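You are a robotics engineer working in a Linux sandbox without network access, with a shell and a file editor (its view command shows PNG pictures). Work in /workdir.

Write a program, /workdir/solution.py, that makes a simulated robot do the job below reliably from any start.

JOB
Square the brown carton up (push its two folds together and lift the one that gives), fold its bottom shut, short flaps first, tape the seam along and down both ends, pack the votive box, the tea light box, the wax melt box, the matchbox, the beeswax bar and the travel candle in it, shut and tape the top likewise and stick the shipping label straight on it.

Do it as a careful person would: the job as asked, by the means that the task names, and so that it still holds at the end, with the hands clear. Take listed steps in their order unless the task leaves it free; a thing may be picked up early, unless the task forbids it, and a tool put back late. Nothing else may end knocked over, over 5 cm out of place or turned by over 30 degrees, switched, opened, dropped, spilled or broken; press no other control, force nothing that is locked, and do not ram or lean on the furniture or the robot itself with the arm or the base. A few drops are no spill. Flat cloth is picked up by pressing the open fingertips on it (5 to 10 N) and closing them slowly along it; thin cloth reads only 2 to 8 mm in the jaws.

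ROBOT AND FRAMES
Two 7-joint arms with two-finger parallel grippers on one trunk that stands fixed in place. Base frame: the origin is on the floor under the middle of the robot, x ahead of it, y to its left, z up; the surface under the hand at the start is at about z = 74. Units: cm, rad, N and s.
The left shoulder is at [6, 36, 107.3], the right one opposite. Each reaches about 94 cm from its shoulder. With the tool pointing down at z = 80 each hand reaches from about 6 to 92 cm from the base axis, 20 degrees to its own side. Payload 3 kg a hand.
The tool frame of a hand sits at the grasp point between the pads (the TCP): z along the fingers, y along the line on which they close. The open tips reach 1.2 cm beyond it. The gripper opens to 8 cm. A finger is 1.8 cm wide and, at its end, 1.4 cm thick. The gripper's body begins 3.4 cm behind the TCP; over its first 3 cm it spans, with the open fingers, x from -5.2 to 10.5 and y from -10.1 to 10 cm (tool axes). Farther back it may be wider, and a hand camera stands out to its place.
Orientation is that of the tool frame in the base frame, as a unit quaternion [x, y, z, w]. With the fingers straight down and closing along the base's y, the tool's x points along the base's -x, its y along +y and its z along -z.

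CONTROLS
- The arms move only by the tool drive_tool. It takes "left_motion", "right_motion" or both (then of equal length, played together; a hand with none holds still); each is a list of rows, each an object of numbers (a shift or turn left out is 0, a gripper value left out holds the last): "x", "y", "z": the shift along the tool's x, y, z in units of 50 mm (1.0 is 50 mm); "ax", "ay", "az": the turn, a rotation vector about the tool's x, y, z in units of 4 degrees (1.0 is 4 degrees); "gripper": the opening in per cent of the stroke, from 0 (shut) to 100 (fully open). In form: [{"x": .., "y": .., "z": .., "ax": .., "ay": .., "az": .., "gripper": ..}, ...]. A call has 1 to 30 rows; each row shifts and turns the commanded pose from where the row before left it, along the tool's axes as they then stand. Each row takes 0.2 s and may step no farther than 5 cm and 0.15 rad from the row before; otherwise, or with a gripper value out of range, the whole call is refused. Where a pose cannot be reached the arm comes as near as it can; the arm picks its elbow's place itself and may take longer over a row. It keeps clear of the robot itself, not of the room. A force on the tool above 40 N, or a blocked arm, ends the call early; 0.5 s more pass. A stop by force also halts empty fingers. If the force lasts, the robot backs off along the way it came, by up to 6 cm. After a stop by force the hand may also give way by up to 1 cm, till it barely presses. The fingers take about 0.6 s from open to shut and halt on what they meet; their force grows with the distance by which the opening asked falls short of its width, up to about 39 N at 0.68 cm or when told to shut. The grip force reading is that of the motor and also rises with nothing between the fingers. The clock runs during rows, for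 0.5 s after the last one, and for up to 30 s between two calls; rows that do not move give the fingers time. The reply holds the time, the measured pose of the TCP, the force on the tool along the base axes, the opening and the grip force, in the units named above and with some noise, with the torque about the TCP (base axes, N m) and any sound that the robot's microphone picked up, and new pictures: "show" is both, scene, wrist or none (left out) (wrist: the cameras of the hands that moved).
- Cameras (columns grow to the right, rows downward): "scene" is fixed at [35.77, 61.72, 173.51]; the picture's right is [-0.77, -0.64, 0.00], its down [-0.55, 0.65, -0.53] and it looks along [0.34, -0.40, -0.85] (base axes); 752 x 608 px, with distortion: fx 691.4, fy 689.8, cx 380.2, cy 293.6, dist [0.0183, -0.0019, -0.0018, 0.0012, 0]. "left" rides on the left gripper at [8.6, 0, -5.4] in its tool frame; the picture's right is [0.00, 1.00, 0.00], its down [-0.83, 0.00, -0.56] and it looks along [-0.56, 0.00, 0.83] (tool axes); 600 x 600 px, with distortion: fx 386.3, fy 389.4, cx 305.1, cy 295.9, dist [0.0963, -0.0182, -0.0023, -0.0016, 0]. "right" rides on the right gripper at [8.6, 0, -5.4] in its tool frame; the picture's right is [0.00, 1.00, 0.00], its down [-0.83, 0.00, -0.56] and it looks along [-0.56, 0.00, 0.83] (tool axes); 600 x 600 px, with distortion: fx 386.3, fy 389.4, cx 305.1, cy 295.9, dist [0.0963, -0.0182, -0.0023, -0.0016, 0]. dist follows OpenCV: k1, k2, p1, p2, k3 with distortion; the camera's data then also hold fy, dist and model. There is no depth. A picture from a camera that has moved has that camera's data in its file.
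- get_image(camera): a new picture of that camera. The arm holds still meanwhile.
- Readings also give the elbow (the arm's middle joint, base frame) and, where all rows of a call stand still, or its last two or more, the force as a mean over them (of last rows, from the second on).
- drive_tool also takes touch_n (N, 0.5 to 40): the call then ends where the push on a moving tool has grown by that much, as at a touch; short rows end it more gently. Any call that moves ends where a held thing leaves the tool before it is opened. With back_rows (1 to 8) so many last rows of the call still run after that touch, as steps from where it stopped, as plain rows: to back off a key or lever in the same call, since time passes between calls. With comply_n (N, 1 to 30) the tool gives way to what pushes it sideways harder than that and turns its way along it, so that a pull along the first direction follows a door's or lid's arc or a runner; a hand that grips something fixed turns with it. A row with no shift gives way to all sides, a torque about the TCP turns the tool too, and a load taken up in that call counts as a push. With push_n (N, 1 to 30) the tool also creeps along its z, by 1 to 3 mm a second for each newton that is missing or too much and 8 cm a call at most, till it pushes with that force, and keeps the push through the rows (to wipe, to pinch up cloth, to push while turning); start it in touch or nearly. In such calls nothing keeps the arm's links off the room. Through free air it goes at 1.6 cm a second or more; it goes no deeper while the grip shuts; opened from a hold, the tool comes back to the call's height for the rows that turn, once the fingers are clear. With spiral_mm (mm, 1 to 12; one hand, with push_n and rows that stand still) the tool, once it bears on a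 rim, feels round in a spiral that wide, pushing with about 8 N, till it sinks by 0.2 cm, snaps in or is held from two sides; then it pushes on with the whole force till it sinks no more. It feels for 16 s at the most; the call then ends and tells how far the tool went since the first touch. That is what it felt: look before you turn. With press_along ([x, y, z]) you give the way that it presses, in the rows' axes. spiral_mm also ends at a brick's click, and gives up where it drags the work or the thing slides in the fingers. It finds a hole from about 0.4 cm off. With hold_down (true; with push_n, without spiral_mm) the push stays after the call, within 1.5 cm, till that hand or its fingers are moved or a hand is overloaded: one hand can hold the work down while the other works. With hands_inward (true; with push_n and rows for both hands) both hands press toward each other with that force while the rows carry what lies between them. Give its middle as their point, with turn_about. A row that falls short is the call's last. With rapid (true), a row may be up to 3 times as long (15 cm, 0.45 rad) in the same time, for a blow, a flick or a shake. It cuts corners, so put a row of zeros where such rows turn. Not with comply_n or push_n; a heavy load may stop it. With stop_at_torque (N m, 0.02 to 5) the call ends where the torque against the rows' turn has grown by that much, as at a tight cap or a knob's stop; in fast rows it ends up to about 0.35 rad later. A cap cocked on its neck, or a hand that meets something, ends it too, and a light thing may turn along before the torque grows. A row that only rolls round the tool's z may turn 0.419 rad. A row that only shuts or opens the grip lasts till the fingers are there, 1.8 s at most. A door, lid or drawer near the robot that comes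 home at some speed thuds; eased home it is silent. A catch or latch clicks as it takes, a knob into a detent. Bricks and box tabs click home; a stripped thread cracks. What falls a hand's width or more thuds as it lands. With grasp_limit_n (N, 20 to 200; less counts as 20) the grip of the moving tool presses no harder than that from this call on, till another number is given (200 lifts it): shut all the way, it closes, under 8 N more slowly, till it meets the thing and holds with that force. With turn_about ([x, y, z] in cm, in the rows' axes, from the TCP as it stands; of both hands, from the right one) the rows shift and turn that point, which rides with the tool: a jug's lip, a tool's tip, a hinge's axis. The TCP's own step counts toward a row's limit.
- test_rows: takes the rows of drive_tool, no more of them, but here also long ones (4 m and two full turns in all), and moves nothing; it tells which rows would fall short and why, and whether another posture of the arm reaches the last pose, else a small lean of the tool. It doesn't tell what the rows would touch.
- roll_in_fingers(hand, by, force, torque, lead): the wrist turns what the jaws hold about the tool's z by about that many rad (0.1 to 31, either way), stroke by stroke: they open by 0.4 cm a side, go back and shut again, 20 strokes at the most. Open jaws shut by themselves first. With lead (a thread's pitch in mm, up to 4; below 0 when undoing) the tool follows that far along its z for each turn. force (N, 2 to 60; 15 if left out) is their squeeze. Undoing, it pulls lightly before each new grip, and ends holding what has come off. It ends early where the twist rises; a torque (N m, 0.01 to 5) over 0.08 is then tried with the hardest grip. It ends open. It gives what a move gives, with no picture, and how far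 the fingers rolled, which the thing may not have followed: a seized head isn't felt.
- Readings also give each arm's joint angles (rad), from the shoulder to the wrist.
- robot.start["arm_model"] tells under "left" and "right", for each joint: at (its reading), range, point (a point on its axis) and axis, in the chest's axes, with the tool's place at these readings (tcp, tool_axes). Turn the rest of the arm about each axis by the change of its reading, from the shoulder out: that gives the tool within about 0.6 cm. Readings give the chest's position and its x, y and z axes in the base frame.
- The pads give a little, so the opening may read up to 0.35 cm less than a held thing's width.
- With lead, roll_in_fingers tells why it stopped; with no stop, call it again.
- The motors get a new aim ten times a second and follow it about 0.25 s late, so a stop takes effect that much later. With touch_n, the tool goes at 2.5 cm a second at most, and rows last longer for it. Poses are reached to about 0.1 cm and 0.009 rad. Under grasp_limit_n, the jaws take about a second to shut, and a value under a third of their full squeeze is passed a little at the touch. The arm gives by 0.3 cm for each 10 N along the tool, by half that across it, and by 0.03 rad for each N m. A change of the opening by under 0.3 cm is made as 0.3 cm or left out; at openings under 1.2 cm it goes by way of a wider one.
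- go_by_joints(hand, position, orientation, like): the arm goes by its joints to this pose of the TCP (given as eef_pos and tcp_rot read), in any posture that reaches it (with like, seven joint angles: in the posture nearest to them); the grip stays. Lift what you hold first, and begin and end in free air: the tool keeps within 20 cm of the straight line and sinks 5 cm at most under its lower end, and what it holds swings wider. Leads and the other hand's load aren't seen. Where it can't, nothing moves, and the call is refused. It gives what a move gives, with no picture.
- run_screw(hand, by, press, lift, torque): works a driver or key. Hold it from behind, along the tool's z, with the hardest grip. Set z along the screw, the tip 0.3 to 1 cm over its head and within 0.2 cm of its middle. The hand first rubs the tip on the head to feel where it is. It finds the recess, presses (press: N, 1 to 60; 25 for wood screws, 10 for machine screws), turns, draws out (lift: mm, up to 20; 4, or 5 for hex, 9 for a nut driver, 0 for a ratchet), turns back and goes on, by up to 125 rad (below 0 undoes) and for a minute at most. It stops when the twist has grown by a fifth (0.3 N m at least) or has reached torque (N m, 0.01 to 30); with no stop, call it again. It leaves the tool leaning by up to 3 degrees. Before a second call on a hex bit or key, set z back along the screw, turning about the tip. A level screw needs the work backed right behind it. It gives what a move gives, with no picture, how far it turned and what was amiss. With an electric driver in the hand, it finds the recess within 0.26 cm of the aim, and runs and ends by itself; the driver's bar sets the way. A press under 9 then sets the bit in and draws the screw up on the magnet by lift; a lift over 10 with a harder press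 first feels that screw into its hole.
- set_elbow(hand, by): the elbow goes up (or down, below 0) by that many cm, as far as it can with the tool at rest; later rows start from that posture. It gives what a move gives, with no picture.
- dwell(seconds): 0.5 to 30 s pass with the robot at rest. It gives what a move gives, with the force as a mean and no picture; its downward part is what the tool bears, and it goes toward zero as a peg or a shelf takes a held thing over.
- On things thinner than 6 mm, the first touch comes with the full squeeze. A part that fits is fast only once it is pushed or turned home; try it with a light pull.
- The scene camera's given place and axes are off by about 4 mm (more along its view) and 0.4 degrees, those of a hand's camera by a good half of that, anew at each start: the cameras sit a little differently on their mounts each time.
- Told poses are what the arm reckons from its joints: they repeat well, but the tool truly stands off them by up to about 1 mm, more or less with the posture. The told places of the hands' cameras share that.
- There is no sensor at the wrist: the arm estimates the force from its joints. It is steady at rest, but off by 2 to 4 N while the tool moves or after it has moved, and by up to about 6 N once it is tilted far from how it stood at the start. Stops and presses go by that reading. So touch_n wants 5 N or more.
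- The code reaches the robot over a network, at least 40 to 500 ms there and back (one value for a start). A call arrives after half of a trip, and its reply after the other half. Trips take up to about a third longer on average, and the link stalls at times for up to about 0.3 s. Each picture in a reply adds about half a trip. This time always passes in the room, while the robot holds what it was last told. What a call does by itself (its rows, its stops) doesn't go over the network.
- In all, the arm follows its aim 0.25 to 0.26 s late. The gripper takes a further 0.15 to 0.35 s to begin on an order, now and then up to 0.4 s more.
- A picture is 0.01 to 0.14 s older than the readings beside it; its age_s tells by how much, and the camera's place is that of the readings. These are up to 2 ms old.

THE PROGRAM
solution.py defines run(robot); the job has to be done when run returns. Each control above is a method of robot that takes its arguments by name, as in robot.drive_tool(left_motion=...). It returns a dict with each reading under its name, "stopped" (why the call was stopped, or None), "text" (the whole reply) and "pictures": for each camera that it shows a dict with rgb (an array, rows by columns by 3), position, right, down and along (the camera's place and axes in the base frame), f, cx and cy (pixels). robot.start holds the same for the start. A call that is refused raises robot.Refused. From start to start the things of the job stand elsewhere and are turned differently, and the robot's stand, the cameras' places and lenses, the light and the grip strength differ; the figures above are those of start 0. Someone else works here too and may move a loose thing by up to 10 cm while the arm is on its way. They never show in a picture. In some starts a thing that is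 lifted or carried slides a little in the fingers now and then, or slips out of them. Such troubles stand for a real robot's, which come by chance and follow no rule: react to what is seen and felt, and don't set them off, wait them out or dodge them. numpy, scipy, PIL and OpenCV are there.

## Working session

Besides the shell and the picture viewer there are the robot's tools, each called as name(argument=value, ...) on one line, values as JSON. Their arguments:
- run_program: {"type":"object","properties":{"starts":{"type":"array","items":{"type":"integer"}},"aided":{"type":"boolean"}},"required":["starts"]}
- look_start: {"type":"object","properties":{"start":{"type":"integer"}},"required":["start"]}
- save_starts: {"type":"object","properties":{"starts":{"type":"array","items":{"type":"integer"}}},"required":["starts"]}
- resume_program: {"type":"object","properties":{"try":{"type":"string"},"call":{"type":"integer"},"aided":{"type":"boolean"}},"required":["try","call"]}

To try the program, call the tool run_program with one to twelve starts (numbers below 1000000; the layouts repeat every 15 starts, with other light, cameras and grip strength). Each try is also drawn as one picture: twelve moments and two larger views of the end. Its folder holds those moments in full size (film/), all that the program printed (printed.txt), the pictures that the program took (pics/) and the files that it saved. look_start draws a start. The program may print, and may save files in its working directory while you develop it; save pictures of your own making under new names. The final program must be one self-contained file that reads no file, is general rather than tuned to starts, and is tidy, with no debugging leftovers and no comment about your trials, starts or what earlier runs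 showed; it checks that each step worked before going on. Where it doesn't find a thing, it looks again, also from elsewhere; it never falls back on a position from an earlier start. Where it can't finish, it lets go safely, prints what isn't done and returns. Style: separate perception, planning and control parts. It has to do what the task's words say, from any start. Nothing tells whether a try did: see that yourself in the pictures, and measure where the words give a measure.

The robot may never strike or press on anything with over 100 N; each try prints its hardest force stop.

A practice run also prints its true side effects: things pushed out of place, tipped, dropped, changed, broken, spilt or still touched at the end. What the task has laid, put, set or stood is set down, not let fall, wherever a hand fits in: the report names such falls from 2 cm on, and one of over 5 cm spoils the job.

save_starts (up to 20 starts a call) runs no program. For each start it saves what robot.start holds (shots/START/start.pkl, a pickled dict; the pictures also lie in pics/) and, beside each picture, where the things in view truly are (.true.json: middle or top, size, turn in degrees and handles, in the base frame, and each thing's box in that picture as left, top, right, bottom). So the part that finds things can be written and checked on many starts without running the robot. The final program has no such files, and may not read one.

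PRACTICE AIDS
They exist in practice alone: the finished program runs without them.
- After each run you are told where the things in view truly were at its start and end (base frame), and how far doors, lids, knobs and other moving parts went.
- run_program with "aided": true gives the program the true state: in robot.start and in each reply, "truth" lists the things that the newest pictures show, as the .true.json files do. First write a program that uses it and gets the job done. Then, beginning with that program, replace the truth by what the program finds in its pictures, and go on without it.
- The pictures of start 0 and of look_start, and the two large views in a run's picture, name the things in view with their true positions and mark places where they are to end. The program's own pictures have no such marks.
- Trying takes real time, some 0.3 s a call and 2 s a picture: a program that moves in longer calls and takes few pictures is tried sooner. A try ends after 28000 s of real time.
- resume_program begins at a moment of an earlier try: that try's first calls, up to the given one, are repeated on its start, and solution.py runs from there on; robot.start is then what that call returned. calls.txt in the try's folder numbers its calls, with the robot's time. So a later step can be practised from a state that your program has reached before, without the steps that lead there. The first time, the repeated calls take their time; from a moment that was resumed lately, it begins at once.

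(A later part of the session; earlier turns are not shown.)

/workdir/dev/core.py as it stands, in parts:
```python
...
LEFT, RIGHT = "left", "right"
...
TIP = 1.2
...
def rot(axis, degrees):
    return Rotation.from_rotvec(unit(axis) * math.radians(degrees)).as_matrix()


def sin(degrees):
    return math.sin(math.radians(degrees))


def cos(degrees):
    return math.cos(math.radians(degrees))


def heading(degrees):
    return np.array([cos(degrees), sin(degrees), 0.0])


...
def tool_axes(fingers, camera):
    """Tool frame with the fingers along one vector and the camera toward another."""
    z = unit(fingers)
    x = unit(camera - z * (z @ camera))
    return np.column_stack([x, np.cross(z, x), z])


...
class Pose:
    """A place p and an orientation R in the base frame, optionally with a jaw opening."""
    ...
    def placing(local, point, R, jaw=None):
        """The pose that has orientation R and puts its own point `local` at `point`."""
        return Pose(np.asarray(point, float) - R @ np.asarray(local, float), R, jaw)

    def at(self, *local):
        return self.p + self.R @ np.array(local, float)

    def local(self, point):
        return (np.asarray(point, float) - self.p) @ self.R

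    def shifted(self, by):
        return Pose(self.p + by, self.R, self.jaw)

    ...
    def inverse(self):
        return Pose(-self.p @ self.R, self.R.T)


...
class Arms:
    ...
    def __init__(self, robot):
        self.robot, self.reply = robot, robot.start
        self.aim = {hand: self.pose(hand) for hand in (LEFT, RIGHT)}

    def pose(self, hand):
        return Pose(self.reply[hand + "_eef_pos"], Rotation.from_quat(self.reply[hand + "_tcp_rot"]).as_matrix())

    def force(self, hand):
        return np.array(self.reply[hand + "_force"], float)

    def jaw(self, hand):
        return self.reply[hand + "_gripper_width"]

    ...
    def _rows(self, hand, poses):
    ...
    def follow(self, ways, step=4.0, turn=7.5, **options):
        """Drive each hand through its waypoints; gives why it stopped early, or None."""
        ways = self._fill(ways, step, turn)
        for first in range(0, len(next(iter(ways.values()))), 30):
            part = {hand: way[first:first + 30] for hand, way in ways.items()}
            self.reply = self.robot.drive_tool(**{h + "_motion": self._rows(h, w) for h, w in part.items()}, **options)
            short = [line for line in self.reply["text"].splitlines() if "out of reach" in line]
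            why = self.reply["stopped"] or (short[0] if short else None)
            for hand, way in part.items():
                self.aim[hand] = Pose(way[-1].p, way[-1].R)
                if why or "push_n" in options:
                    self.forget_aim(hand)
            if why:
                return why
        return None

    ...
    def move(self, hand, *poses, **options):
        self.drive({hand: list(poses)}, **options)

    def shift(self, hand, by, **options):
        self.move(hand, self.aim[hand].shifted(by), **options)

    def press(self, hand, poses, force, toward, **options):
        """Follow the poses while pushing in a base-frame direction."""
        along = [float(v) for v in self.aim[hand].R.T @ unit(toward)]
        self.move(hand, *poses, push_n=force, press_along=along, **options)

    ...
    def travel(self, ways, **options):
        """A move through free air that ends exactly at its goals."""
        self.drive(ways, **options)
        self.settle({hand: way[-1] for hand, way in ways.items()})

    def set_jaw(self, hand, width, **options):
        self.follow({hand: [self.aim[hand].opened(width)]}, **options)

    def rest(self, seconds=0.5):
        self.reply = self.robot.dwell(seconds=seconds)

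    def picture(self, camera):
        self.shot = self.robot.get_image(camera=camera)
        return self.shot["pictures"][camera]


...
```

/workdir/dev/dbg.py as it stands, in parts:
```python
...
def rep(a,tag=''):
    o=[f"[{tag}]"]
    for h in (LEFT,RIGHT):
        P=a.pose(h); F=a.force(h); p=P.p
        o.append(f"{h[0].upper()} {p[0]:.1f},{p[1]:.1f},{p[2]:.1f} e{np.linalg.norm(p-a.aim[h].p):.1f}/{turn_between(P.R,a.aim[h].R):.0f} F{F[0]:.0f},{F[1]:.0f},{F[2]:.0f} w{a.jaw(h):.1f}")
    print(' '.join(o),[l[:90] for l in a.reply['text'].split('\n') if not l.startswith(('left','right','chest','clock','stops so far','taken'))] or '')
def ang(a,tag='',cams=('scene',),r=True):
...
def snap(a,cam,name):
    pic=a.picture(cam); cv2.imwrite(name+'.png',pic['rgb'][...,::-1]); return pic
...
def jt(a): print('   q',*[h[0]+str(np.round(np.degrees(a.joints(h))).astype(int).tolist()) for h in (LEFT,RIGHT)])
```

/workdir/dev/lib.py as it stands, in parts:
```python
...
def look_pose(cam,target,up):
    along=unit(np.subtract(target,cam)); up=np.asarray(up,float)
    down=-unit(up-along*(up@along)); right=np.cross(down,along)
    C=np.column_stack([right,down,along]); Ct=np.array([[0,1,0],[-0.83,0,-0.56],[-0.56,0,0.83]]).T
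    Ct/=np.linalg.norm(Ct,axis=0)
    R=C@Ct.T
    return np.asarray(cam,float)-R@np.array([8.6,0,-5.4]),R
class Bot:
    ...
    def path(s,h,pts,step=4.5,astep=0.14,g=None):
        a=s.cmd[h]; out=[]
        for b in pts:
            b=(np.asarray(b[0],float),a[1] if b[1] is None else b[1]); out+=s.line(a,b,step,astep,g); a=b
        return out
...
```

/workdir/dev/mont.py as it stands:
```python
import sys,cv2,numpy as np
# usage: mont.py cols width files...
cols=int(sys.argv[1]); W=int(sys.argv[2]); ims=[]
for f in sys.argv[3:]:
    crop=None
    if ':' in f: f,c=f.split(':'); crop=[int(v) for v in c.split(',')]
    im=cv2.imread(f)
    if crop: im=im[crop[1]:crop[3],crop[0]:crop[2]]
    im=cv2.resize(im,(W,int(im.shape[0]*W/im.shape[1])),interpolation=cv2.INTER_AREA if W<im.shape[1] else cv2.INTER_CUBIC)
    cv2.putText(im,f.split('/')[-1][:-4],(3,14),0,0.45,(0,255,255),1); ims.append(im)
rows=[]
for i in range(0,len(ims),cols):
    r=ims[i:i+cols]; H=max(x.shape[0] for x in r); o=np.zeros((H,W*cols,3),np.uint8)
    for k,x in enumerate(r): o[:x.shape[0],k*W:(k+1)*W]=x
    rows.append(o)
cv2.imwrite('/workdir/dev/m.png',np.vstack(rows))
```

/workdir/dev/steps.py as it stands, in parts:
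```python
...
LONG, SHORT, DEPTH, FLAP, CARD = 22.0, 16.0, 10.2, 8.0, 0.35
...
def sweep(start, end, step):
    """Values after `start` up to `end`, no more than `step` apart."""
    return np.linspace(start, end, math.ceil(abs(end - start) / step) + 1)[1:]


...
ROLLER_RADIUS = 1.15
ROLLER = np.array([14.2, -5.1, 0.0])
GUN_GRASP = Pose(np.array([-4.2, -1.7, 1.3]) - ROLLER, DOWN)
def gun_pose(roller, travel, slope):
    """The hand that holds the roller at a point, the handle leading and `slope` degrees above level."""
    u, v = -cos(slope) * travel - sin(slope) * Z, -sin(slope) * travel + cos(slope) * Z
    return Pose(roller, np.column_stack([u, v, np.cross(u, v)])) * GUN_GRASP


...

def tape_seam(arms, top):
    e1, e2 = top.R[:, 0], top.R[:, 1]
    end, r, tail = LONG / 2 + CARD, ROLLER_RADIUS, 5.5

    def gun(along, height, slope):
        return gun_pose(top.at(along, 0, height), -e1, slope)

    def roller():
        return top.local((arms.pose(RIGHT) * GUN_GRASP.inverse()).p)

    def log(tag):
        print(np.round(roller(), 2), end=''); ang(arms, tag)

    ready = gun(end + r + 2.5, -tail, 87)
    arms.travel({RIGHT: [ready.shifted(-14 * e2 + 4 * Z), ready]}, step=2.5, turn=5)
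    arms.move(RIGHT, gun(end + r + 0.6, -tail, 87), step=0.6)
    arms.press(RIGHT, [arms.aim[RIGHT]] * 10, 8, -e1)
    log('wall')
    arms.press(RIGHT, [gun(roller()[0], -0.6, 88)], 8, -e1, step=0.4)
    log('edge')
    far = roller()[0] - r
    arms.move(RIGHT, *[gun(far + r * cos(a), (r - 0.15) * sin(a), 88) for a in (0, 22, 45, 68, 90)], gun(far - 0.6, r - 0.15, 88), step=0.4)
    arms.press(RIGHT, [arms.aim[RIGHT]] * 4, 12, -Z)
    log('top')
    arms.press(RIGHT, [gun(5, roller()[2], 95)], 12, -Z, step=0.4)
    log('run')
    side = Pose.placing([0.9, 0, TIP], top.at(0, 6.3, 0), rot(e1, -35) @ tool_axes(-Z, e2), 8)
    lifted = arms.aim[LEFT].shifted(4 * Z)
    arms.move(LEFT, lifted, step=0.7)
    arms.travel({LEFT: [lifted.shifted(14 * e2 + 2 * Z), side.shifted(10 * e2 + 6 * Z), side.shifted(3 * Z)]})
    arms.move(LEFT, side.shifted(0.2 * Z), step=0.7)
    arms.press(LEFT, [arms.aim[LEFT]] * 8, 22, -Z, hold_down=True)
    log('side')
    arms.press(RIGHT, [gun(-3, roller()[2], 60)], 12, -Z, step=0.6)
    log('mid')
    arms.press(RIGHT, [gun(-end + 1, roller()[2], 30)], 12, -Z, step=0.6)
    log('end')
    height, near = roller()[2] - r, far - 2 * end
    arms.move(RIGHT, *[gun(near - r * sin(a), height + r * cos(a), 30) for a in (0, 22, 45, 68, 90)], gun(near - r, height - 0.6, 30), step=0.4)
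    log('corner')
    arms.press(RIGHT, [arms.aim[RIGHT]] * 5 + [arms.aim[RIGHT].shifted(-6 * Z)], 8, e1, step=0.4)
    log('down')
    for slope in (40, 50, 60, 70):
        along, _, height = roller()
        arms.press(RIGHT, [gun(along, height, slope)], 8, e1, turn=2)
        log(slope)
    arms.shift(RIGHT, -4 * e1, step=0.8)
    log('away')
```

```bash
cd /workdir; cat > solution.py <<'E'
import sys
sys.path.insert(0,'/workdir/dev')
from steps import *
@guarded
def run(arms):
    top=Pose([62.76,6.91,92.4],rot(Z,-12)); e1,e2=top.R[:,0],top.R[:,1]
    end,r=LONG/2+CARD,ROLLER_RADIUS
    def gun(a,h,s): return gun_pose(top.at(a,0,h),-e1,s)
    def log(tag):
        p=top.local((arms.pose(RIGHT)*GUN_GRASP.inverse()).p); T=np.array(arms.reply['right_torque'])@top.R; F=arms.force(RIGHT)@top.R
        h=[l[7:] for l in arms.reply['text'].split('\n') if l.startswith('heard')]
        print(tag,np.round(p[::2],2),'T%.2f'%T[1],'F',np.round(F[::2],1),'w',arms.jaw(RIGHT),h or ''); return h
    arms.travel({RIGHT:[gun(end+r+1.0,-6.5,87)]}); log('free')
    for gap in (0.3,0.1,-0.1,-0.3,-0.5):
        arms.move(RIGHT,gun(end+r+gap,-6.5,87),step=0.3); log(f'gap {gap}')
        arms.move(RIGHT,gun(end+r+gap,-3.0,87),step=0.5)
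        if log('   up'): break
        arms.move(RIGHT,gun(end+r+1,-3.0,87),gun(end+r+1,-6.5,87),step=1)
    arms.move(RIGHT,gun(end+r+gap,-0.3,87),step=0.5); log('edge')
    far=end+gap
    arms.move(RIGHT,*[gun(far+r*cos(a),(r-0.2)*sin(a),87) for a in (22,45,68,90)],step=0.4); log('corner')
    arms.move(RIGHT,gun(5,r-0.2,95),step=0.5); log('run')
    side = Pose.placing([0.9, 0, TIP], top.at(0, 6.3, 0), rot(e1, -35) @ tool_axes(-Z, e2), 8)
    lifted = arms.aim[LEFT].shifted(4 * Z)
    arms.move(LEFT, lifted, step=0.7)
    arms.travel({LEFT: [lifted.shifted(14 * e2 + 2 * Z), side.shifted(10 * e2 + 6 * Z), side.shifted(3 * Z)]})
    arms.move(LEFT, side.shifted(0.2 * Z), step=0.7)
    arms.press(LEFT, [arms.aim[LEFT]] * 8, 22, -Z, hold_down=True); log('side')
    snap(arms,'left','a')
    arms.move(RIGHT,gun(-2,r-0.2,75),step=0.8); log('mid')
    arms.move(RIGHT,gun(-end+1,r-0.2,60),step=0.8); log('end')
    for s in (45,30,15):
        arms.move(RIGHT,gun(-end+1,r-0.3,s),step=1,turn=4); log(s)
    jt(arms)
    near=-end+0.3
    arms.move(RIGHT,*[gun(near-r*sin(a),-0.3+r*cos(a),15) for a in (0,22,45,68,90)],step=0.4); log('corner')
    for h in (-3,-6.5):
        arms.move(RIGHT,gun(near-r,h,15),step=0.6); log(h)
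    jt(arms); snap(arms,'scene','b')
    arms.move(RIGHT,gun(near-r-1.2,-6.5,15),step=0.6); log('off')
    for s in (30,40,50,60,70):
        arms.move(RIGHT,gun(near-r-1.2,-6.5,s),step=1,turn=4); log(s)
    arms.move(RIGHT,gun(near-r-5,-5,70),step=0.6); log('away')
    arms.move(RIGHT,arms.aim[RIGHT].shifted(-25*e2+5*Z))
    arms.move(LEFT,arms.aim[LEFT].shifted(8*Z))
    from lib import look_pose
    arms.move(LEFT,Pose(*look_pose(top.at(-22,4,16),top.at(-5,0,-2),Z))); snap(arms,'left','c'); ang(arms,'done')
E
```

```text
(no output)
```

resume_program(try="040_start1", call=82, aided=true)

```text
start 1: the program ran to its end; ended at 294 s after 45 calls; force stops 0; side effects: pc gun is still touched; picture: runs/042_start1/film.png
truly, at the start (base frame, cm): brown carton middle [73.0, 18.0, 74.2], turned -90.0 degrees; votive box middle [73.2, 57.1, 76.1], turned 25.0 degrees; brown carton inside top [68.5, 18.0, 82.3], turned -90.0 degrees; tea light box middle [73.5, 46.4, 75.7], turned -29.0 degrees; wax melt box middle [85.4, 47.4, 75.4], turned -173.0 degrees; matchbox middle [67.3, 34.0, 74.9], turned -155.0 degrees; beeswax bar middle [86.1, 36.8, 75.1], turned -153.0 degrees; travel candle middle [65.2, 56.2, 75.8], turned 12.0 degrees; shipping label middle [77.5, -34.0, 81.5], turned -90.0 degrees; red tape gun middle [73.9, -19.1, 76.9], turned 10.0 degrees; brown carton right bottom flap middle [64.3, -1.0, 74.5], turned to -0.0 degrees (shut 90.0, open 0.0); brown carton right wall middle [73.0, -1.0, 74.5], turned to 2.0 degrees (shut 90.0, open 0.0); brown carton back bottom flap middle [63.9, 2.0, 75.1], turned to 0.0 degrees (shut 90.0, open 0.0); brown carton back wall middle [73.0, 2.0, 75.1], turned to 178.0 degrees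 (shut 90.0, open 0.0); brown carton right top flap middle [81.7, -1.0, 74.5], turned to -0.0 degrees (shut 90.0, open 0.0); brown carton back top flap middle [82.1, 2.0, 75.1], turned to 0.0 degrees (shut 90.0, open 0.0)
truly, at the end (base frame, cm): brown carton middle [64.9, 15.1, 87.1], turned 168.0 degrees; votive box middle [73.2, 57.1, 76.1], turned 25.0 degrees; brown carton inside top [63.3, 7.1, 91.6], turned 168.0 degrees; tea light box middle [73.5, 46.4, 75.7], turned -29.0 degrees; wax melt box middle [85.4, 47.4, 75.4], turned -173.0 degrees; beeswax bar middle [86.1, 36.8, 75.1], turned -153.0 degrees; travel candle middle [65.2, 56.2, 75.8], turned 12.0 degrees; shipping label middle [77.5, -34.0, 81.5], turned -90.0 degrees; red tape gun middle [40.7, -14.2, 107.9], turned -15.0 degrees; brown carton right bottom flap middle [56.2, 8.5, 91.8], turned to 90.0 degrees (shut 90.0, open 0.0); brown carton right wall middle [52.2, 9.3, 87.1], turned to 88.9 degrees (shut 90.0, open 0.0); brown carton front bottom flap middle [64.1, 11.1, 92.2], turned to 90.3 degrees (shut 90.0, open 0.0); brown carton back bottom flap middle [62.2, 3.1, 92.2], turned to 90.3 degrees (shut 90.0, open 0.0); brown carton right top flap middle [52.3, 9.3, 78.4], turned to 1.2 degrees (shut 90.0, open 0.0); brown carton back wall middle [61.3, -0.9, 87.1], turned to 91.1 degrees (shut 90.0, open 0.0); brown carton left bottom flap middle [70.1, 5.7, 91.8], turned to 90.0 degrees (shut 90.0, open 0.0)
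truly, parts that move: brown carton right bottom flap turns from 90 (shut) to 0 (open) degrees: -0 at the start, -0 to 90 on the way, 90 at the end; brown carton right wall turns from 90 (shut) to 0 (open) degrees: 2 at the start, 2 to 89 on the way, 88.9 at the end; brown carton back bottom flap turns from 90 (shut) to 0 (open) degrees: 0 at the start, 0 to 90.3 on the way, 90.3 at the end; brown carton back wall turns from 90 (shut) to 0 (open) degrees: 178 at the start, 91 to 178 on the way, 91.1 at the end; brown carton right top flap turns from 90 (shut) to 0 (open) degrees: -0 at the start, -0 to 1.2 on the way, 1.2 at the end; brown carton back top flap turns from 90 (shut) to 0 (open) degrees: 0 at the start, 0 to 0 on the way, 0 at the end; brown carton front bottom flap turns from 90 (shut) to 0 (open) degrees: 90.3 at the start, 90.3 to 90.3 on the way, 90.3 at the end; brown carton left bottom flap turns from 90 (shut) to 0 (open) degrees: 90 at the start, 90 to 90 on the way, 90 at the end
free [13.54 -6.51] T0.03 F [ 2.1 -5.6] w 2.19 
gap 0.3 [12.76 -6.46] T0.16 F [ 3.  -5.4] w 2.19 
   up [12.78 -3.01] T-0.17 F [ 0.7 -6.9] w 2.19 
gap 0.1 [12.58 -6.39] T0.08 F [ 1.5 -4.5] w 2.19 
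   up [12.68 -2.98] T0.19 F [ 1.1 -6.5] w 2.19 
gap -0.1 [12.53 -6.44] T-0.17 F [ 2.1 -5.5] w 2.19 
   up [12.47 -2.95] T-0.39 F [ 1.5 -5.9] w 2.19 
gap -0.3 [12.48 -6.43] T-0.42 F [ 3.4 -6.3] w 2.19 
   up [12.48 -2.91] T-0.31 F [ 3.5 -4.6] w 2.19 
gap -0.5 [12.43 -6.39] T-0.61 F [ 3.7 -5.7] w 2.19 
   up [12.42 -2.94] T-0.54 F [ 3.2 -6.4] w 2.19 
edge [12.36 -0.15] T-0.33 F [ 3.4 -5.4] w 2.19 
corner [10.94  1.07] T-0.13 F [ 1.5 -4.8] w 2.19 
run [4.92 1.11] T0.25 F [1.3 1.2] w 2.19 ['rip, rip']
side [4.99 1.11] T0.12 F [ 0.8 -0.5] w 2.19 
mid [-1.93  1.07] T-0.13 F [0.9 0. ] w 2.19 ['rip, rip']
end [-10.14   1.09] T-0.08 F [ 1.2 -2.7] w 2.19 ['rip, rip']
45 [-10.1    1.03] T-0.31 F [ 0.3 -1.6] w 2.19 
30 [-10.14   1.03] T-0.44 F [ 0.1 -2.5] w 2.19 
15 [-10.21   1.06] T-0.14 F [ 1.1 -3.1] w 2.19 
   q l[-38, 39, 58, 112, 4, 44, -92] r[37, 2, 12, 147, 147, 63, -59]
corner [-12.     0.31] T-0.63 F [-2.2  1.1] w 2.19 
-3 [-12.37  -2.2 ] T-0.97 F [-12.1   5.2] w 2.47 
-6.5 [-12.44  -5.52] T-1.36 F [-12.9   3.6] w 2.93 
   q l[-38, 39, 58, 112, 4, 44, -91] r[38, 13, 13, 147, 150, 72, -70]
off [-13.31  -6.75] T0.22 F [ 1.3 -6.7] w 2.43 
30 [-13.3   -6.48] T0.19 F [ 1.4 -5.9] w 2.41 
40 [-13.27  -6.5 ] T0.18 F [-1.1 -6.3] w 2.39 
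50 [-13.12  -6.42] T-0.06 F [ 0.4 -5.9] w 2.34 
60 [-13.18  -6.39] T0.11 F [-0.5 -6.7] w 2.24 
70 [-13.97  -6.12] T0.73 F [-10.3   4.9] w 2.24 
away [-17.07  -4.89] T0.09 F [-0.  -6.9] w 2.19 
FAILED left hand out of reach, approached as far as the arm can: row 18 (row 18: joint 5 at its end (1 is at the shoulder); short by 0.4 cm and 0.052 rad) ['run:47', 'move:177']
[fail] L 46.6,13.8,98.2 e0.0/0 F2,2,2 w8.0 R 37.6,-14.7,110.9 e0.2/0 F-1,-3,-7 w2.2 
    C[64.9, 15.1, 87.1] y168 t90 babof=90 fbof=90 rbof=90 rw=89
```

```bash
cd /workdir; ls runs/042_start1/film runs/042_start1/pics; python3 dev/mont.py 2 640 runs/042_start1/a.png runs/042_start1/b.png runs/042_start1/film/$(ls runs/042_start1/film | tail -2 | head -1) runs/042_start1/film/$(ls runs/042_start1/film | tail -1)
```

```text
runs/042_start1/film:
00_196s.png
01_207s.png
02_219s.png
03_219s.png
04_231s.png
05_243s.png
06_258s.png
07_270s.png
08_286s.png
09_286s.png
10_294s.png
11_294s.png

runs/042_start1/pics:
141_left.json
141_left.png
151_scene.json
151_scene.png
163_scene.json
163_scene.png
```

View /workdir/dev/m.png

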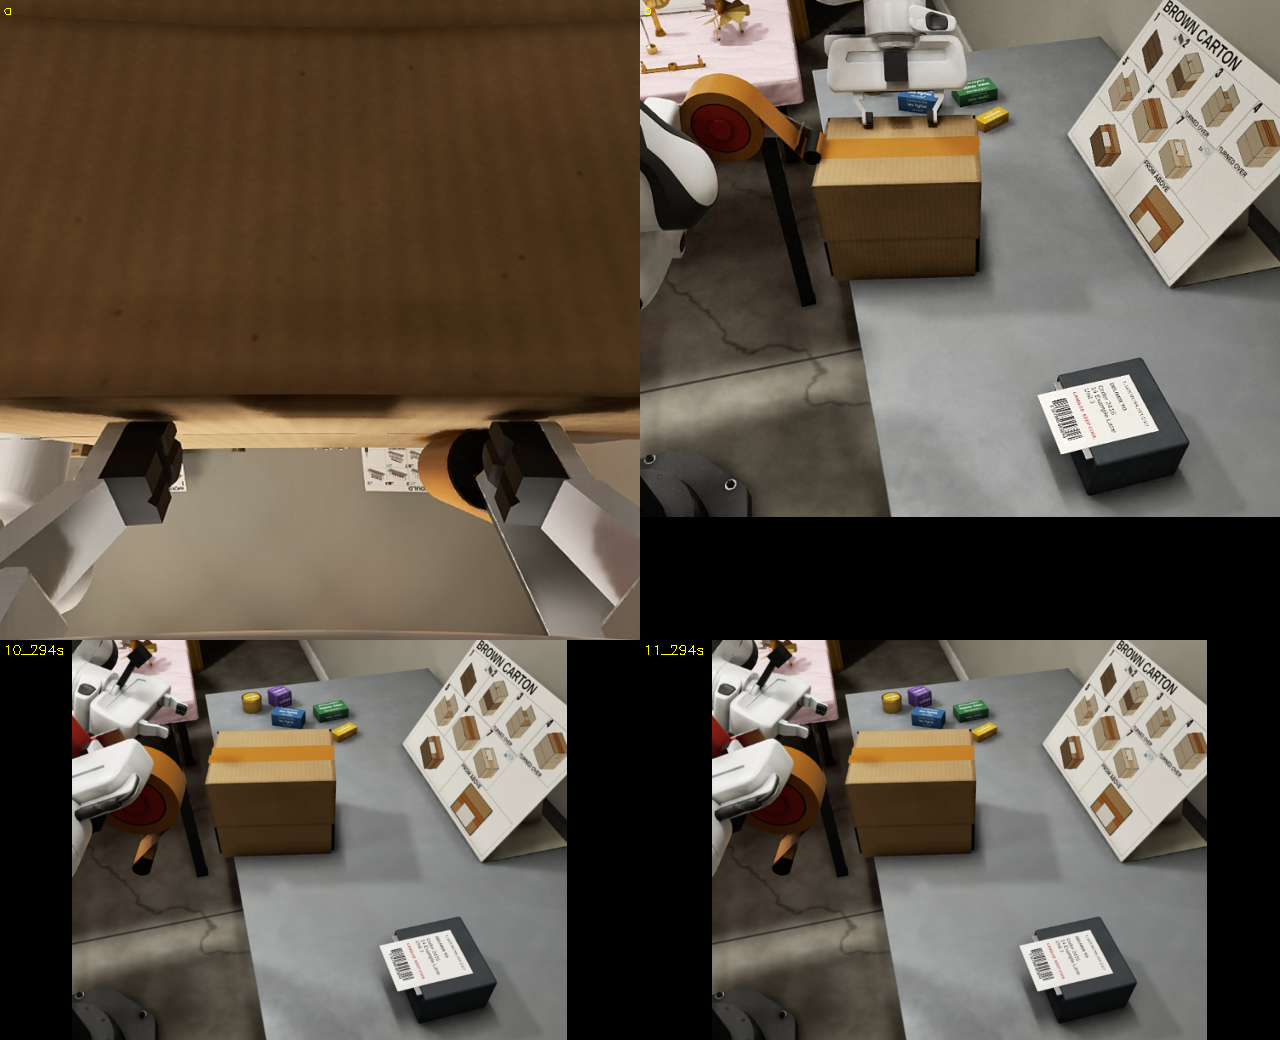

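```bash
cd /workdir; python3 dev/mont.py 2 640 runs/042_start1/b.png:130,90,430,340 runs/042_start1/pics/163_scene.png:130,90,430,340; grep -c . runs/042_start1/calls.txt
```

```text
127
```

View /workdir/dev/m.png

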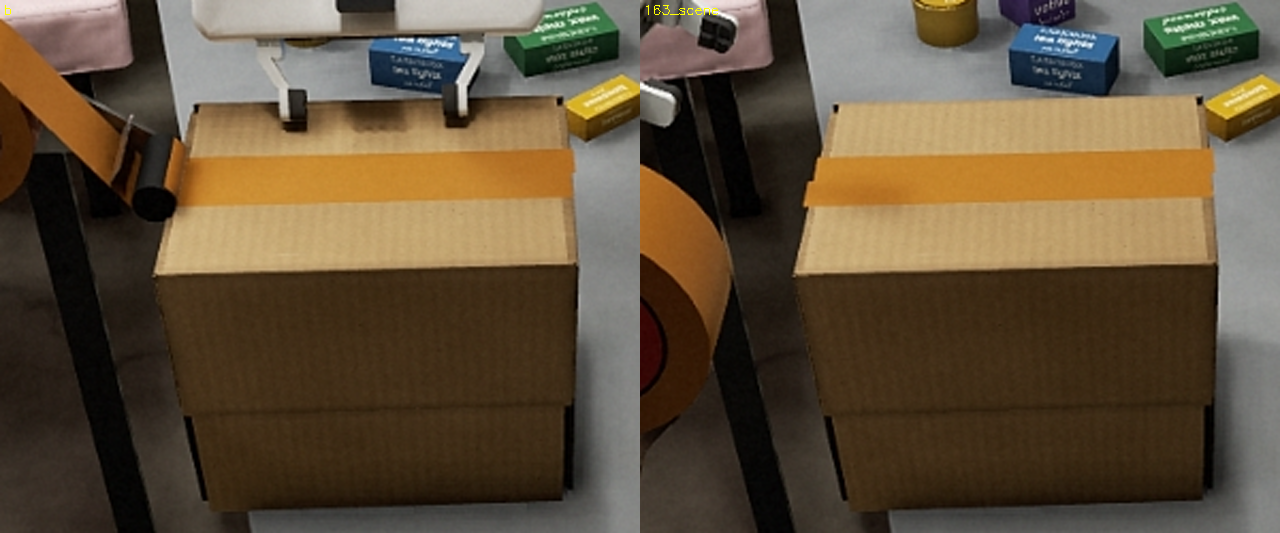

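```bash
cd /workdir
python3 - <<'E'
import re
s=open('dev/core.py').read()
s=s.replace('''        self.robot, self.reply = robot, robot.start
''','''        self.robot, self.reply, self.sounds = robot, robot.start, []
''')
s=s.replace('''    def pose(self, hand):
''','''    def call(self, control, **arguments):
        """Call a control of the robot and note what the microphone picked up."""
        reply = getattr(self.robot, control)(**arguments)
        for line in reply["text"].splitlines():
            if line.startswith("heard:"):
                self.sounds += line[len("heard:"):].replace(",", " ").split()
        return reply

    def pose(self, hand):
''',1)
s=s.replace('''self.reply = self.robot.drive_tool(**{h + "_motion": self._rows(h, w) for h, w in part.items()}, **options)''','''self.reply = self.call("drive_tool", **{h + "_motion": self._rows(h, w) for h, w in part.items()}, **options)''')
s=s.replace('self.robot.dwell(seconds=seconds)','self.call("dwell", seconds=seconds)').replace('self.robot.get_image(camera=camera)','self.call("get_image", camera=camera)')
s=s.replace('''    def jaw(self, hand):''','''    def torque(self, hand):
        return np.array(self.reply[hand + "_torque"], float)

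    def jaw(self, hand):''')
open('dev/core.py','w').write(s)
E
cat > solution.py <<'E'
import sys
sys.path.insert(0,'/workdir/dev')
from steps import *
@guarded
def run(arms):
    top=Pose([62.76,6.91,92.4],rot(Z,-12)); e1,e2=top.R[:,0],top.R[:,1]
    end,r=LONG/2+CARD,ROLLER_RADIUS
    def gun(a,h,s): return gun_pose(top.at(a,0,h),-e1,s)
    def log(tag):
        p=top.local((arms.pose(RIGHT)*GUN_GRASP.inverse()).p); T=np.array(arms.reply['right_torque'])@top.R; F=arms.force(RIGHT)@top.R
        h=arms.sounds; arms.sounds=[]
        print(tag,np.round(p[::2],2),'T%.2f'%T[1],'F',np.round(F[::2],1),'w',arms.jaw(RIGHT),' '.join(h)); return h
    arms.travel({RIGHT:[gun(end+r+1.0,-7.5,87)]}); log('free')
    for gap in (-0.6,-0.9,-1.2,-1.6):
        arms.move(RIGHT,gun(end+r+gap,-7.5,87),step=0.3); log(f'gap {gap}')
        arms.move(RIGHT,gun(end+r+gap,-3.0,87),step=0.5)
        if log('   up'): break
        arms.move(RIGHT,gun(end+r+1,-3.0,87),gun(end+r+1,-7.5,87),step=1)
    arms.move(RIGHT,gun(end+r+gap,-0.5,87),step=0.5); log('edge')
    arms.move(RIGHT,gun(end+r+gap,r-0.2,87),gun(end-1,r-0.2,87),step=0.4); log('corner')
    arms.move(RIGHT,gun(5,r-0.2,95),step=0.5); log('run')
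    side = Pose.placing([0.9, 0, TIP], top.at(0, 6.3, 0), rot(e1, -35) @ tool_axes(-Z, e2), 8)
    lifted = arms.aim[LEFT].shifted(4 * Z)
    arms.move(LEFT, lifted, step=0.7)
    arms.travel({LEFT: [lifted.shifted(14 * e2 + 2 * Z), side.shifted(10 * e2 + 6 * Z), side.shifted(3 * Z)]})
    arms.move(LEFT, side.shifted(0.2 * Z), step=0.7)
    arms.press(LEFT, [arms.aim[LEFT]] * 8, 22, -Z, hold_down=True); log('side')
    arms.move(RIGHT,gun(-2,r-0.2,75),step=0.8); log('mid')
    arms.move(RIGHT,gun(-end,r-0.2,70),step=0.8); log('end')
    arms.move(RIGHT,gun(-end-0.8,r-0.3,70),gun(-end-r-0.5,0.3,70),step=0.4); log('out')
    arms.move(RIGHT,gun(-end-r-0.5,0.3,10),step=1.5,turn=5); log('tilt')
    arms.move(RIGHT,gun(-end-r-0.5,-0.8,10),step=0.5); log('below')
    for g in (0.2,0,-0.2):
        arms.move(RIGHT,gun(-end-r-g,-0.8,10),step=0.3); log(g)
    for h in (-3.5,-6.5):
        arms.move(RIGHT,gun(-end-r-g,h,10),step=0.5); log(h)
    jt(arms); snap(arms,'scene','b')
    arms.move(RIGHT,gun(-end-r-1.2,-6.5,10),step=0.6); log('off')
    for s in (30,40,50,55,60,65):
        arms.move(RIGHT,gun(-end-r-1.2,-6.5,s),step=1,turn=4)
        if 'snap' in log(s): break
    arms.move(RIGHT,gun(-end-r-5,-5,s),step=0.6); log('away')
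    arms.move(RIGHT,arms.aim[RIGHT].shifted(-30*e2+5*Z))
    arms.move(LEFT,arms.aim[LEFT].shifted(10*Z))
    arms.move(LEFT,Pose(top.at(14,0,11),tool_axes(-Z,heading(-30)))) if 0 else None
    arms.move(LEFT,Pose(top.at(-14,0,9),tool_axes(-Z,-e1))); snap(arms,'left','c')
    arms.move(LEFT,Pose(top.at(0,0,11),tool_axes(-Z,-e2)),Pose(top.at(15,0,9),tool_axes(-Z,e1))); snap(arms,'left','d'); ang(arms,'done')
E
```

```text
(no output)
```

resume_program(try="040_start1", call=82, aided=true)

```text
start 1: the program ran to its end; ended at 269 s after 35 calls; force stops 0; side effects: pc carton front bottom is still touched; pc gun is still touched; picture: runs/043_start1/film.png
truly, at the start (base frame, cm): brown carton middle [73.0, 18.0, 74.2], turned -90.0 degrees; votive box middle [73.2, 57.1, 76.1], turned 25.0 degrees; brown carton inside top [68.5, 18.0, 82.3], turned -90.0 degrees; tea light box middle [73.5, 46.4, 75.7], turned -29.0 degrees; wax melt box middle [85.4, 47.4, 75.4], turned -173.0 degrees; matchbox middle [67.3, 34.0, 74.9], turned -155.0 degrees; beeswax bar middle [86.1, 36.8, 75.1], turned -153.0 degrees; travel candle middle [65.2, 56.2, 75.8], turned 12.0 degrees; shipping label middle [77.5, -34.0, 81.5], turned -90.0 degrees; red tape gun middle [73.9, -19.1, 76.9], turned 10.0 degrees; brown carton right bottom flap middle [64.3, -1.0, 74.5], turned to -0.0 degrees (shut 90.0, open 0.0); brown carton right wall middle [73.0, -1.0, 74.5], turned to 2.0 degrees (shut 90.0, open 0.0); brown carton back bottom flap middle [63.9, 2.0, 75.1], turned to 0.0 degrees (shut 90.0, open 0.0); brown carton back wall middle [73.0, 2.0, 75.1], turned to 178.0 degrees (shut 90.0, open 0.0); brown carton right top flap middle [81.7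, -1.0, 74.5], turned to -0.0 degrees (shut 90.0, open 0.0); brown carton back top flap middle [82.1, 2.0, 75.1], turned to 0.0 degrees (shut 90.0, open 0.0)
truly, at the end (base frame, cm): brown carton middle [64.8, 15.0, 87.1], turned 168.0 degrees; brown carton inside top [63.1, 7.1, 91.6], turned 168.0 degrees; tea light box middle [73.5, 46.4, 75.7], turned -29.0 degrees; wax melt box middle [85.4, 47.4, 75.4], turned -173.0 degrees; beeswax bar middle [86.1, 36.8, 75.1], turned -153.0 degrees; travel candle middle [65.2, 56.2, 75.8], turned 12.0 degrees; shipping label middle [77.5, -34.0, 81.5], turned -90.0 degrees; brown carton front bottom flap middle [63.9, 11.1, 92.2], turned to 90.3 degrees (shut 90.0, open 0.0); red tape gun middle [39.0, -15.2, 106.6], turned -14.0 degrees; brown carton left bottom flap middle [69.9, 5.6, 91.8], turned to 90.0 degrees (shut 90.0, open 0.0); brown carton right bottom flap middle [56.0, 8.5, 91.8], turned to 90.0 degrees (shut 90.0, open 0.0); brown carton back bottom flap middle [61.9, 3.1, 92.2], turned to 90.2 degrees (shut 90.0, open 0.0); brown carton left wall middle [73.9, 4.7, 87.1], turned to 88.9 degrees (shut 90.0, open 0.0); brown carton right wall middle [52.0, 9.4, 87.1], turned to 88.9 degrees (shut 90.0, open 0.0); brown carton back wall middle [61.1, -0.9, 87.1], turned to 91.1 degrees (shut 90.0, open 0.0); brown carton right top flap middle [52.1, 9.4, 78.4], turned to 1.2 degrees (shut 90.0, open 0.0)
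truly, parts that move: brown carton right bottom flap turns from 90 (shut) to 0 (open) degrees: -0 at the start, -0 to 90 on the way, 90 at the end; brown carton right wall turns from 90 (shut) to 0 (open) degrees: 2 at the start, 2 to 89 on the way, 88.9 at the end; brown carton back bottom flap turns from 90 (shut) to 0 (open) degrees: 0 at the start, 0 to 90.3 on the way, 90.2 at the end; brown carton back wall turns from 90 (shut) to 0 (open) degrees: 178 at the start, 91 to 178 on the way, 91.1 at the end; brown carton right top flap turns from 90 (shut) to 0 (open) degrees: -0 at the start, -0 to 1.2 on the way, 1.2 at the end; brown carton back top flap turns from 90 (shut) to 0 (open) degrees: 0 at the start, 0 to 0 on the way, 0 at the end; brown carton front bottom flap turns from 90 (shut) to 0 (open) degrees: 90.3 at the start, 90.3 to 90.3 on the way, 90.3 at the end; brown carton left bottom flap turns from 90 (shut) to 0 (open) degrees: 90 at the start, 90 to 90 on the way, 90 at the end
free [13.47 -7.41] T-0.05 F [ 2.2 -5.1] w 2.19 
gap -0.6 [12.44 -7.58] T-0.44 F [ 5.5 -6.8] w 2.19 
   up [12.39 -3.14] T-0.56 F [ 4.7 -7.3] w 2.19 
gap -0.9 [12.38 -7.65] T-0.81 F [ 7.2 -5.5] w 2.19 
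   up [12.33 -3.17] T-0.87 F [ 5.8 -5.8] w 2.2 rip
edge [12.29 -0.58] T-0.57 F [ 4.6 -6.3] w 2.2 rip
corner [10.43  1.12] T0.06 F [1.  0.3] w 2.19 rip
run [4.88 1.12] T0.15 F [2.8 2. ] w 2.19 rip
side [4.79 1.12] T0.13 F [0.5 2.5] w 2.19 
mid [-1.88  1.09] T0.06 F [1.  2.4] w 2.19 rip rip
end [-11.72   0.78] T0.51 F [-1.8 -2. ] w 2.19 rip rip
out [-12.96   0.15] T-0.04 F [ 1.4 -5.1] w 2.19 
tilt [-12.83   0.07] T0.24 F [ 0.8 -5.9] w 2.38 rip
below [-12.87  -1.02] T0.12 F [ 1.2 -5.2] w 2.38 
0.2 [-12.55  -1.02] T0.21 F [ 1.1 -5.6] w 2.38 
0 [-12.32  -0.93] T0.25 F [ 1.2 -5.8] w 2.38 
-0.2 [-12.06  -0.82] T0.26 F [ 0.4 -5.9] w 2.38 
-3.5 [-12.09  -3.52] T0.25 F [ 0.5 -6.6] w 2.38 
-6.5 [-12.13  -6.62] T0.30 F [-2.2 -5. ] w 2.32 
   q l[-38, 39, 58, 112, 4, 44, -91] r[43, 16, 8, 147, 152, 74, -74]
off [-13.42  -6.49] T0.22 F [ 0.7 -6. ] w 2.32 
30 [-13.43  -6.54] T0.06 F [-0.  -6.8] w 2.32 
40 [-13.46  -6.59] T0.12 F [ 0.  -5.9] w 2.32 
50 [-13.43  -6.59] T0.19 F [ 1.3 -6.7] w 2.3 
55 [-13.34  -6.55] T0.10 F [ 0.6 -5.4] w 2.3 
60 [-13.69  -6.54] T0.39 F [-5. -3.] w 2.28 
65 [-14.17  -6.33] T0.82 F [-9.5 -0.5] w 2.28 
away [-17.17  -5.16] T0.07 F [ 0.9 -7.5] w 2.19 
FAILED right hand out of reach, approached as far as the arm can: row 8 (row 8: joint 4 at its end (1 is at the shoulder); short by 3.5 cm and 0.0 rad) ['run:43', 'move:188']
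[fail] L 64.2,13.0,93.9 e0.2/0 F-3,0,23 w8.0 R 35.4,-15.6,109.8 e0.0/0 F1,-2,-5 w2.2 ['heard: snap']
    C[64.8, 15.0, 87.1] y168 t90 babof=90 fbof=90 lbof=90 lw=89 rbof=90 rw=89
```

```bash
cd /workdir; for r in runs/03[0-4]*; do echo $r; grep -n -B3 -A1 snap $r/printed.txt | cut -c1-200; done
```

```text
runs/030_start1
runs/031_start1
runs/032_start1
1:[12.23 -0.04 -4.42][70] L 54.8,52.0,103.1 e0.0/0 F2,-1,1 w8.0 R 64.5,18.3,106.4 e0.1/0 F-4,-1,-3 w2.2 ['heard: snap']
2-    C[56.4, 2.0, 87.1] y-91 t90 rw=89
runs/033_start1
runs/034_start1
10-    C[56.4, 1.3, 87.1] y-91 t90
11-[10.53  0.19 -5.11][45] L 54.8,52.0,103.1 e0.0/0 F-2,-0,2 w8.0 R 64.6,23.6,103.0 e0.3/2 F-2,-0,-2 w2.2 
12-    C[56.3, 1.1, 87.1] y-91 t90
13:[10.55  0.23 -5.17][60] L 54.8,52.0,103.1 e0.0/0 F-2,-0,2 w8.0 R 64.4,19.2,105.0 e0.5/2 F-3,0,-4 w2.2 ['heard: snap']
14-    C[56.3, 0.5, 87.1] y-91 t90
```

```bash
cd /workdir
python3 - <<'E'
s=open('dev/steps.py').read()
s=s[:s.index('def tape_seam')]+'''def tape_seam(arms, top):
    e1, e2 = top.R[:, 0], top.R[:, 1]
    end, r, tail = LONG / 2 + CARD, ROLLER_RADIUS, 6.5

    def gun(along, height, slope):
        return gun_pose(top.at(along, 0, height), -e1, slope)

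    def roller():
        return top.local((arms.pose(RIGHT) * GUN_GRASP.inverse()).p)

    def log(tag):
        T=arms.torque(RIGHT)@top.R; F=arms.force(RIGHT)@top.R; h=arms.sounds; arms.sounds=[]
        print(tag,np.round(roller()[::2],2),'T%.2f'%T[1],'F',np.round(F[::2],1),'w',arms.jaw(RIGHT),' '.join(h)); return h

    along = end + r + 0.5
    arms.travel({RIGHT: [gun(along + 2, -tail, 87).shifted(-14 * e2 + 4 * Z), gun(along + 2, -tail, 87)]}, step=2.5, turn=5)
    arms.move(RIGHT, gun(along + 1, -tail, 87), step=0.5)
    free = arms.torque(RIGHT) @ e2
    while along > end + r - 3 and free - arms.torque(RIGHT) @ e2 < 0.85:
        along -= 0.25
        arms.move(RIGHT, gun(along, -tail, 87), step=0.4)
    log('wall %.2f' % (along - end - r))
    arms.move(RIGHT, gun(along, -0.5, 87), step=0.5)
    log('edge')
    arms.move(RIGHT, gun(along, r - 0.1, 87), gun(end - 0.6, r - 0.1, 87), step=0.4)
    arms.press(RIGHT, [arms.aim[RIGHT]] * 4, 9, -Z)
    log('top')
    arms.press(RIGHT, [gun(5, roller()[2], 95)], 9, -Z, step=0.5)
    log('run')
    side = Pose.placing([0.9, 0, TIP], top.at(0, 6.3, 0), rot(e1, -35) @ tool_axes(-Z, e2), 8)
    lifted = arms.aim[LEFT].shifted(4 * Z)
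    arms.move(LEFT, lifted, step=0.7)
    arms.travel({LEFT: [lifted.shifted(14 * e2 + 2 * Z), side.shifted(10 * e2 + 6 * Z), side.shifted(3 * Z)]})
    arms.move(LEFT, side.shifted(0.2 * Z), step=0.7)
    arms.press(LEFT, [arms.aim[LEFT]] * 8, 22, -Z, hold_down=True)
    log('side')
    arms.press(RIGHT, [gun(0, roller()[2], 80), gun(1 - end, roller()[2], 80)], 9, -Z, step=0.7)
    log('end')
    height, clear = roller()[2], -end - r - 0.7
    arms.move(RIGHT, gun(-end - 0.6, height - 0.2, 80), gun(clear, height - 0.6, 80), step=0.4)
    log('out')
    arms.move(RIGHT, *[gun(clear, height - 0.6, slope) for slope in sweep(80, 0, 5)], gun(clear, -0.6, 0))
    log('level')
    arms.press(RIGHT, [arms.aim[RIGHT]] * 8, 8, e1)
    log('near')
    arms.press(RIGHT, [arms.aim[RIGHT].shifted((0.6 - tail) * Z)], 8, e1, step=0.5)
    log('down')
    along = roller()[0]
    for slope in (10, 20, 30, 40, 45, 50, 55, 60, 65, 70):
        arms.move(RIGHT, gun(along - 0.1, -tail, slope), turn=3)
        if 'snap' in log(slope): break
    arms.shift(RIGHT, -4 * e1, step=0.8)
    log('away')
'''
open('dev/steps.py','w').write(s)
E
cat > solution.py <<'E'
import sys
sys.path.insert(0,'/workdir/dev')
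from steps import *
@guarded
def run(arms):
    top=Pose([62.76,6.91,92.4],rot(Z,-12)); e1,e2=top.R[:,0],top.R[:,1]
    tape_seam(arms,top)
    arms.move(RIGHT,arms.aim[RIGHT].shifted(-14*e2+6*e1+8*Z)); print(arms.sounds)
    gun=Pose([73.9,-19.1,76.9],rot(Z,10)); grasp = Pose(gun.at(*ROLLER), gun.R) * GUN_GRASP
    arms.travel({RIGHT:[Pose([55,-22,108],grasp.R),grasp.shifted(20*Z),grasp.shifted(2*Z)]},step=3,turn=6)
    arms.move(RIGHT,grasp.shifted(0.1*Z),step=0.5); rep(arms,'gun down')
    arms.set_jaw(RIGHT,6); arms.shift(RIGHT,20*Z)
    arms.move(LEFT,arms.aim[LEFT].shifted(10*Z))
    arms.move(LEFT,Pose(top.at(-14,0,9),tool_axes(-Z,-e1))); snap(arms,'left','c')
    arms.move(LEFT,Pose(top.at(0,0,11),tool_axes(-Z,-e2)),Pose(top.at(15,0,9),tool_axes(-Z,e1))); snap(arms,'left','d'); ang(arms,'done')
E
```

```text
(no output)
```

resume_program(try="040_start1", call=82, aided=true)

```text
start 1: the program ran to its end; ended at 291 s after 42 calls; force stops 0; side effects: none; picture: runs/044_start1/film.png
truly, at the start (base frame, cm): brown carton middle [73.0, 18.0, 74.2], turned -90.0 degrees; votive box middle [73.2, 57.1, 76.1], turned 25.0 degrees; brown carton inside top [68.5, 18.0, 82.3], turned -90.0 degrees; tea light box middle [73.5, 46.4, 75.7], turned -29.0 degrees; wax melt box middle [85.4, 47.4, 75.4], turned -173.0 degrees; matchbox middle [67.3, 34.0, 74.9], turned -155.0 degrees; beeswax bar middle [86.1, 36.8, 75.1], turned -153.0 degrees; travel candle middle [65.2, 56.2, 75.8], turned 12.0 degrees; shipping label middle [77.5, -34.0, 81.5], turned -90.0 degrees; red tape gun middle [73.9, -19.1, 76.9], turned 10.0 degrees; brown carton right bottom flap middle [64.3, -1.0, 74.5], turned to -0.0 degrees (shut 90.0, open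 0.0); brown carton right wall middle [73.0, -1.0, 74.5], turned to 2.0 degrees (shut 90.0, open 0.0); brown carton back bottom flap middle [63.9, 2.0, 75.1], turned to 0.0 degrees (shut 90.0, open 0.0); brown carton back wall middle [73.0, 2.0, 75.1], turned to 178.0 degrees (shut 90.0, open 0.0); brown carton right top flap middle [81.7, -1.0, 74.5], turned to -0.0 degrees (shut 90.0, open 0.0); brown carton back top flap middle [82.1, 2.0, 75.1], turned to 0.0 degrees (shut 90.0, open 0.0)
truly, at the end (base frame, cm): brown carton middle [64.9, 15.1, 87.1], turned 168.0 degrees; brown carton inside top [63.2, 7.1, 91.6], turned 168.0 degrees; matchbox middle [67.3, 34.0, 74.9], turned -155.0 degrees; beeswax bar middle [86.1, 36.8, 75.1], turned -153.0 degrees; shipping label middle [77.5, -34.0, 81.5], turned -90.0 degrees; brown carton back bottom flap middle [62.1, 3.2, 92.2], turned to 90.2 degrees (shut 90.0, open 0.0); brown carton front bottom flap middle [64.0, 11.2, 92.2], turned to 90.3 degrees (shut 90.0, open 0.0); brown carton left wall middle [74.0, 4.9, 87.1], turned to 89.0 degrees (shut 90.0, open 0.0); brown carton right bottom flap middle [56.1, 8.5, 91.8], turned to 90.0 degrees (shut 90.0, open 0.0); brown carton back wall middle [61.3, -0.8, 87.1], turned to 91.0 degrees (shut 90.0, open 0.0); red tape gun middle [74.7, -19.0, 76.9], turned 10.0 degrees; brown carton left top flap middle [74.0, 4.9, 78.4], turned to -0.0 degrees (shut 90.0, open 0.0); brown carton right wall middle [52.1, 9.4, 87.1], turned to 89.0 degrees (shut 90.0, open 0.0); brown carton back top flap middle [61.3, -0.8, 78.0], turned to 0.6 degrees (shut 90.0, open 0.0); brown carton front top flap middle [64.9, 15.0, 78.0], turned to 1.4 degrees (shut 90.0, open 0.0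); label feeder middle [80.1, -34.0, 77.7], turned -90.0 degrees
truly, parts that move: brown carton right bottom flap turns from 90 (shut) to 0 (open) degrees: -0 at the start, -0 to 90 on the way, 90 at the end; brown carton right wall turns from 90 (shut) to 0 (open) degrees: 2 at the start, 2 to 89 on the way, 89 at the end; brown carton back bottom flap turns from 90 (shut) to 0 (open) degrees: 0 at the start, 0 to 90.3 on the way, 90.2 at the end; brown carton back wall turns from 90 (shut) to 0 (open) degrees: 178 at the start, 91 to 178 on the way, 91 at the end; brown carton right top flap turns from 90 (shut) to 0 (open) degrees: -0 at the start, -0 to 1.2 on the way, 1.2 at the end; brown carton back top flap turns from 90 (shut) to 0 (open) degrees: 0 at the start, 0 to 0.6 on the way, 0.6 at the end; brown carton front bottom flap turns from 90 (shut) to 0 (open) degrees: 90.3 at the start, 90.3 to 90.3 on the way, 90.3 at the end; brown carton left bottom flap turns from 90 (shut) to 0 (open) degrees: 90 at the start, 90 to 90 on the way, 90 at the end
wall -1.00 [12.34 -6.54] T-0.83 F [ 6.8 -5.6] w 2.19 
edge [12.21 -0.63] T-0.87 F [ 3.9 -6.6] w 2.2 rip rip
top [10.87  1.1 ] T0.12 F [2.3 4.9] w 2.19 rip
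run [4.99 1.14] T0.28 F [2.5 4. ] w 2.19 rip
side [4.92 1.14] T0.27 F [1.1 1.8] w 2.19 
end [-10.08   1.1 ] T-0.31 F [2.5 7.9] w 2.19 rip rip rip rip rip
out [-13.54  -0.13] T0.14 F [ 1.1 -7. ] w 2.19 
level [-13.56  -1.37] T0.13 F [ 1.9 -5.2] w 2.19 
near [-12.31  -1.37] T0.39 F [-7.3 -4.1] w 2.19 rip
down [-12.22  -7.23] T0.39 F [-8.7 -4.3] w 2.19 rip
10 [-12.18  -6.68] T0.64 F [-5.  -6.9] w 2.19 
20 [-12.17  -6.72] T0.62 F [-3.  -6.6] w 2.19 
30 [-12.11  -6.58] T0.51 F [-3.3 -6.8] w 2.2 
40 [-12.07  -6.56] T0.48 F [-1.3 -6.4] w 2.2 
45 [-12.04  -6.53] T0.59 F [-2.4 -6.4] w 2.2 
50 [-12.2   -6.39] T0.56 F [-6.8 -4.9] w 2.2 snap
away [-15.84  -6.47] T0.04 F [ 1.3 -6. ] w 2.19 
[]
[gun down] L 64.3,13.1,93.9 e0.3/1 F-1,-0,22 w8.0 R 70.0,-21.5,78.3 e0.0/0 F-1,-1,-1 w2.2 
FAILED left hand out of reach, approached as far as the arm can: row 19 (row 19: joint 7 at its end (1 is at the shoulder); short by 1.1 cm and 0.122 rad) ['run:15', 'move:188']
[fail] L 70.2,5.3,101.5 e0.0/0 F2,-1,1 w8.0 R 70.1,-21.4,98.2 e0.2/0 F-0,-2,1 w6.0 
    C[64.9, 15.1, 87.1] y168 t90 babof=90 fbof=90 lbof=90 lw=89 rbof=90
```

```bash
cd /workdir; ls runs/044_start1/pics; python3 dev/mont.py 2 560 runs/044_start1/c.png runs/044_start1/pics/*scene.png
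```

```text
158_left.json
158_left.png
161_scene.json
161_scene.png
```

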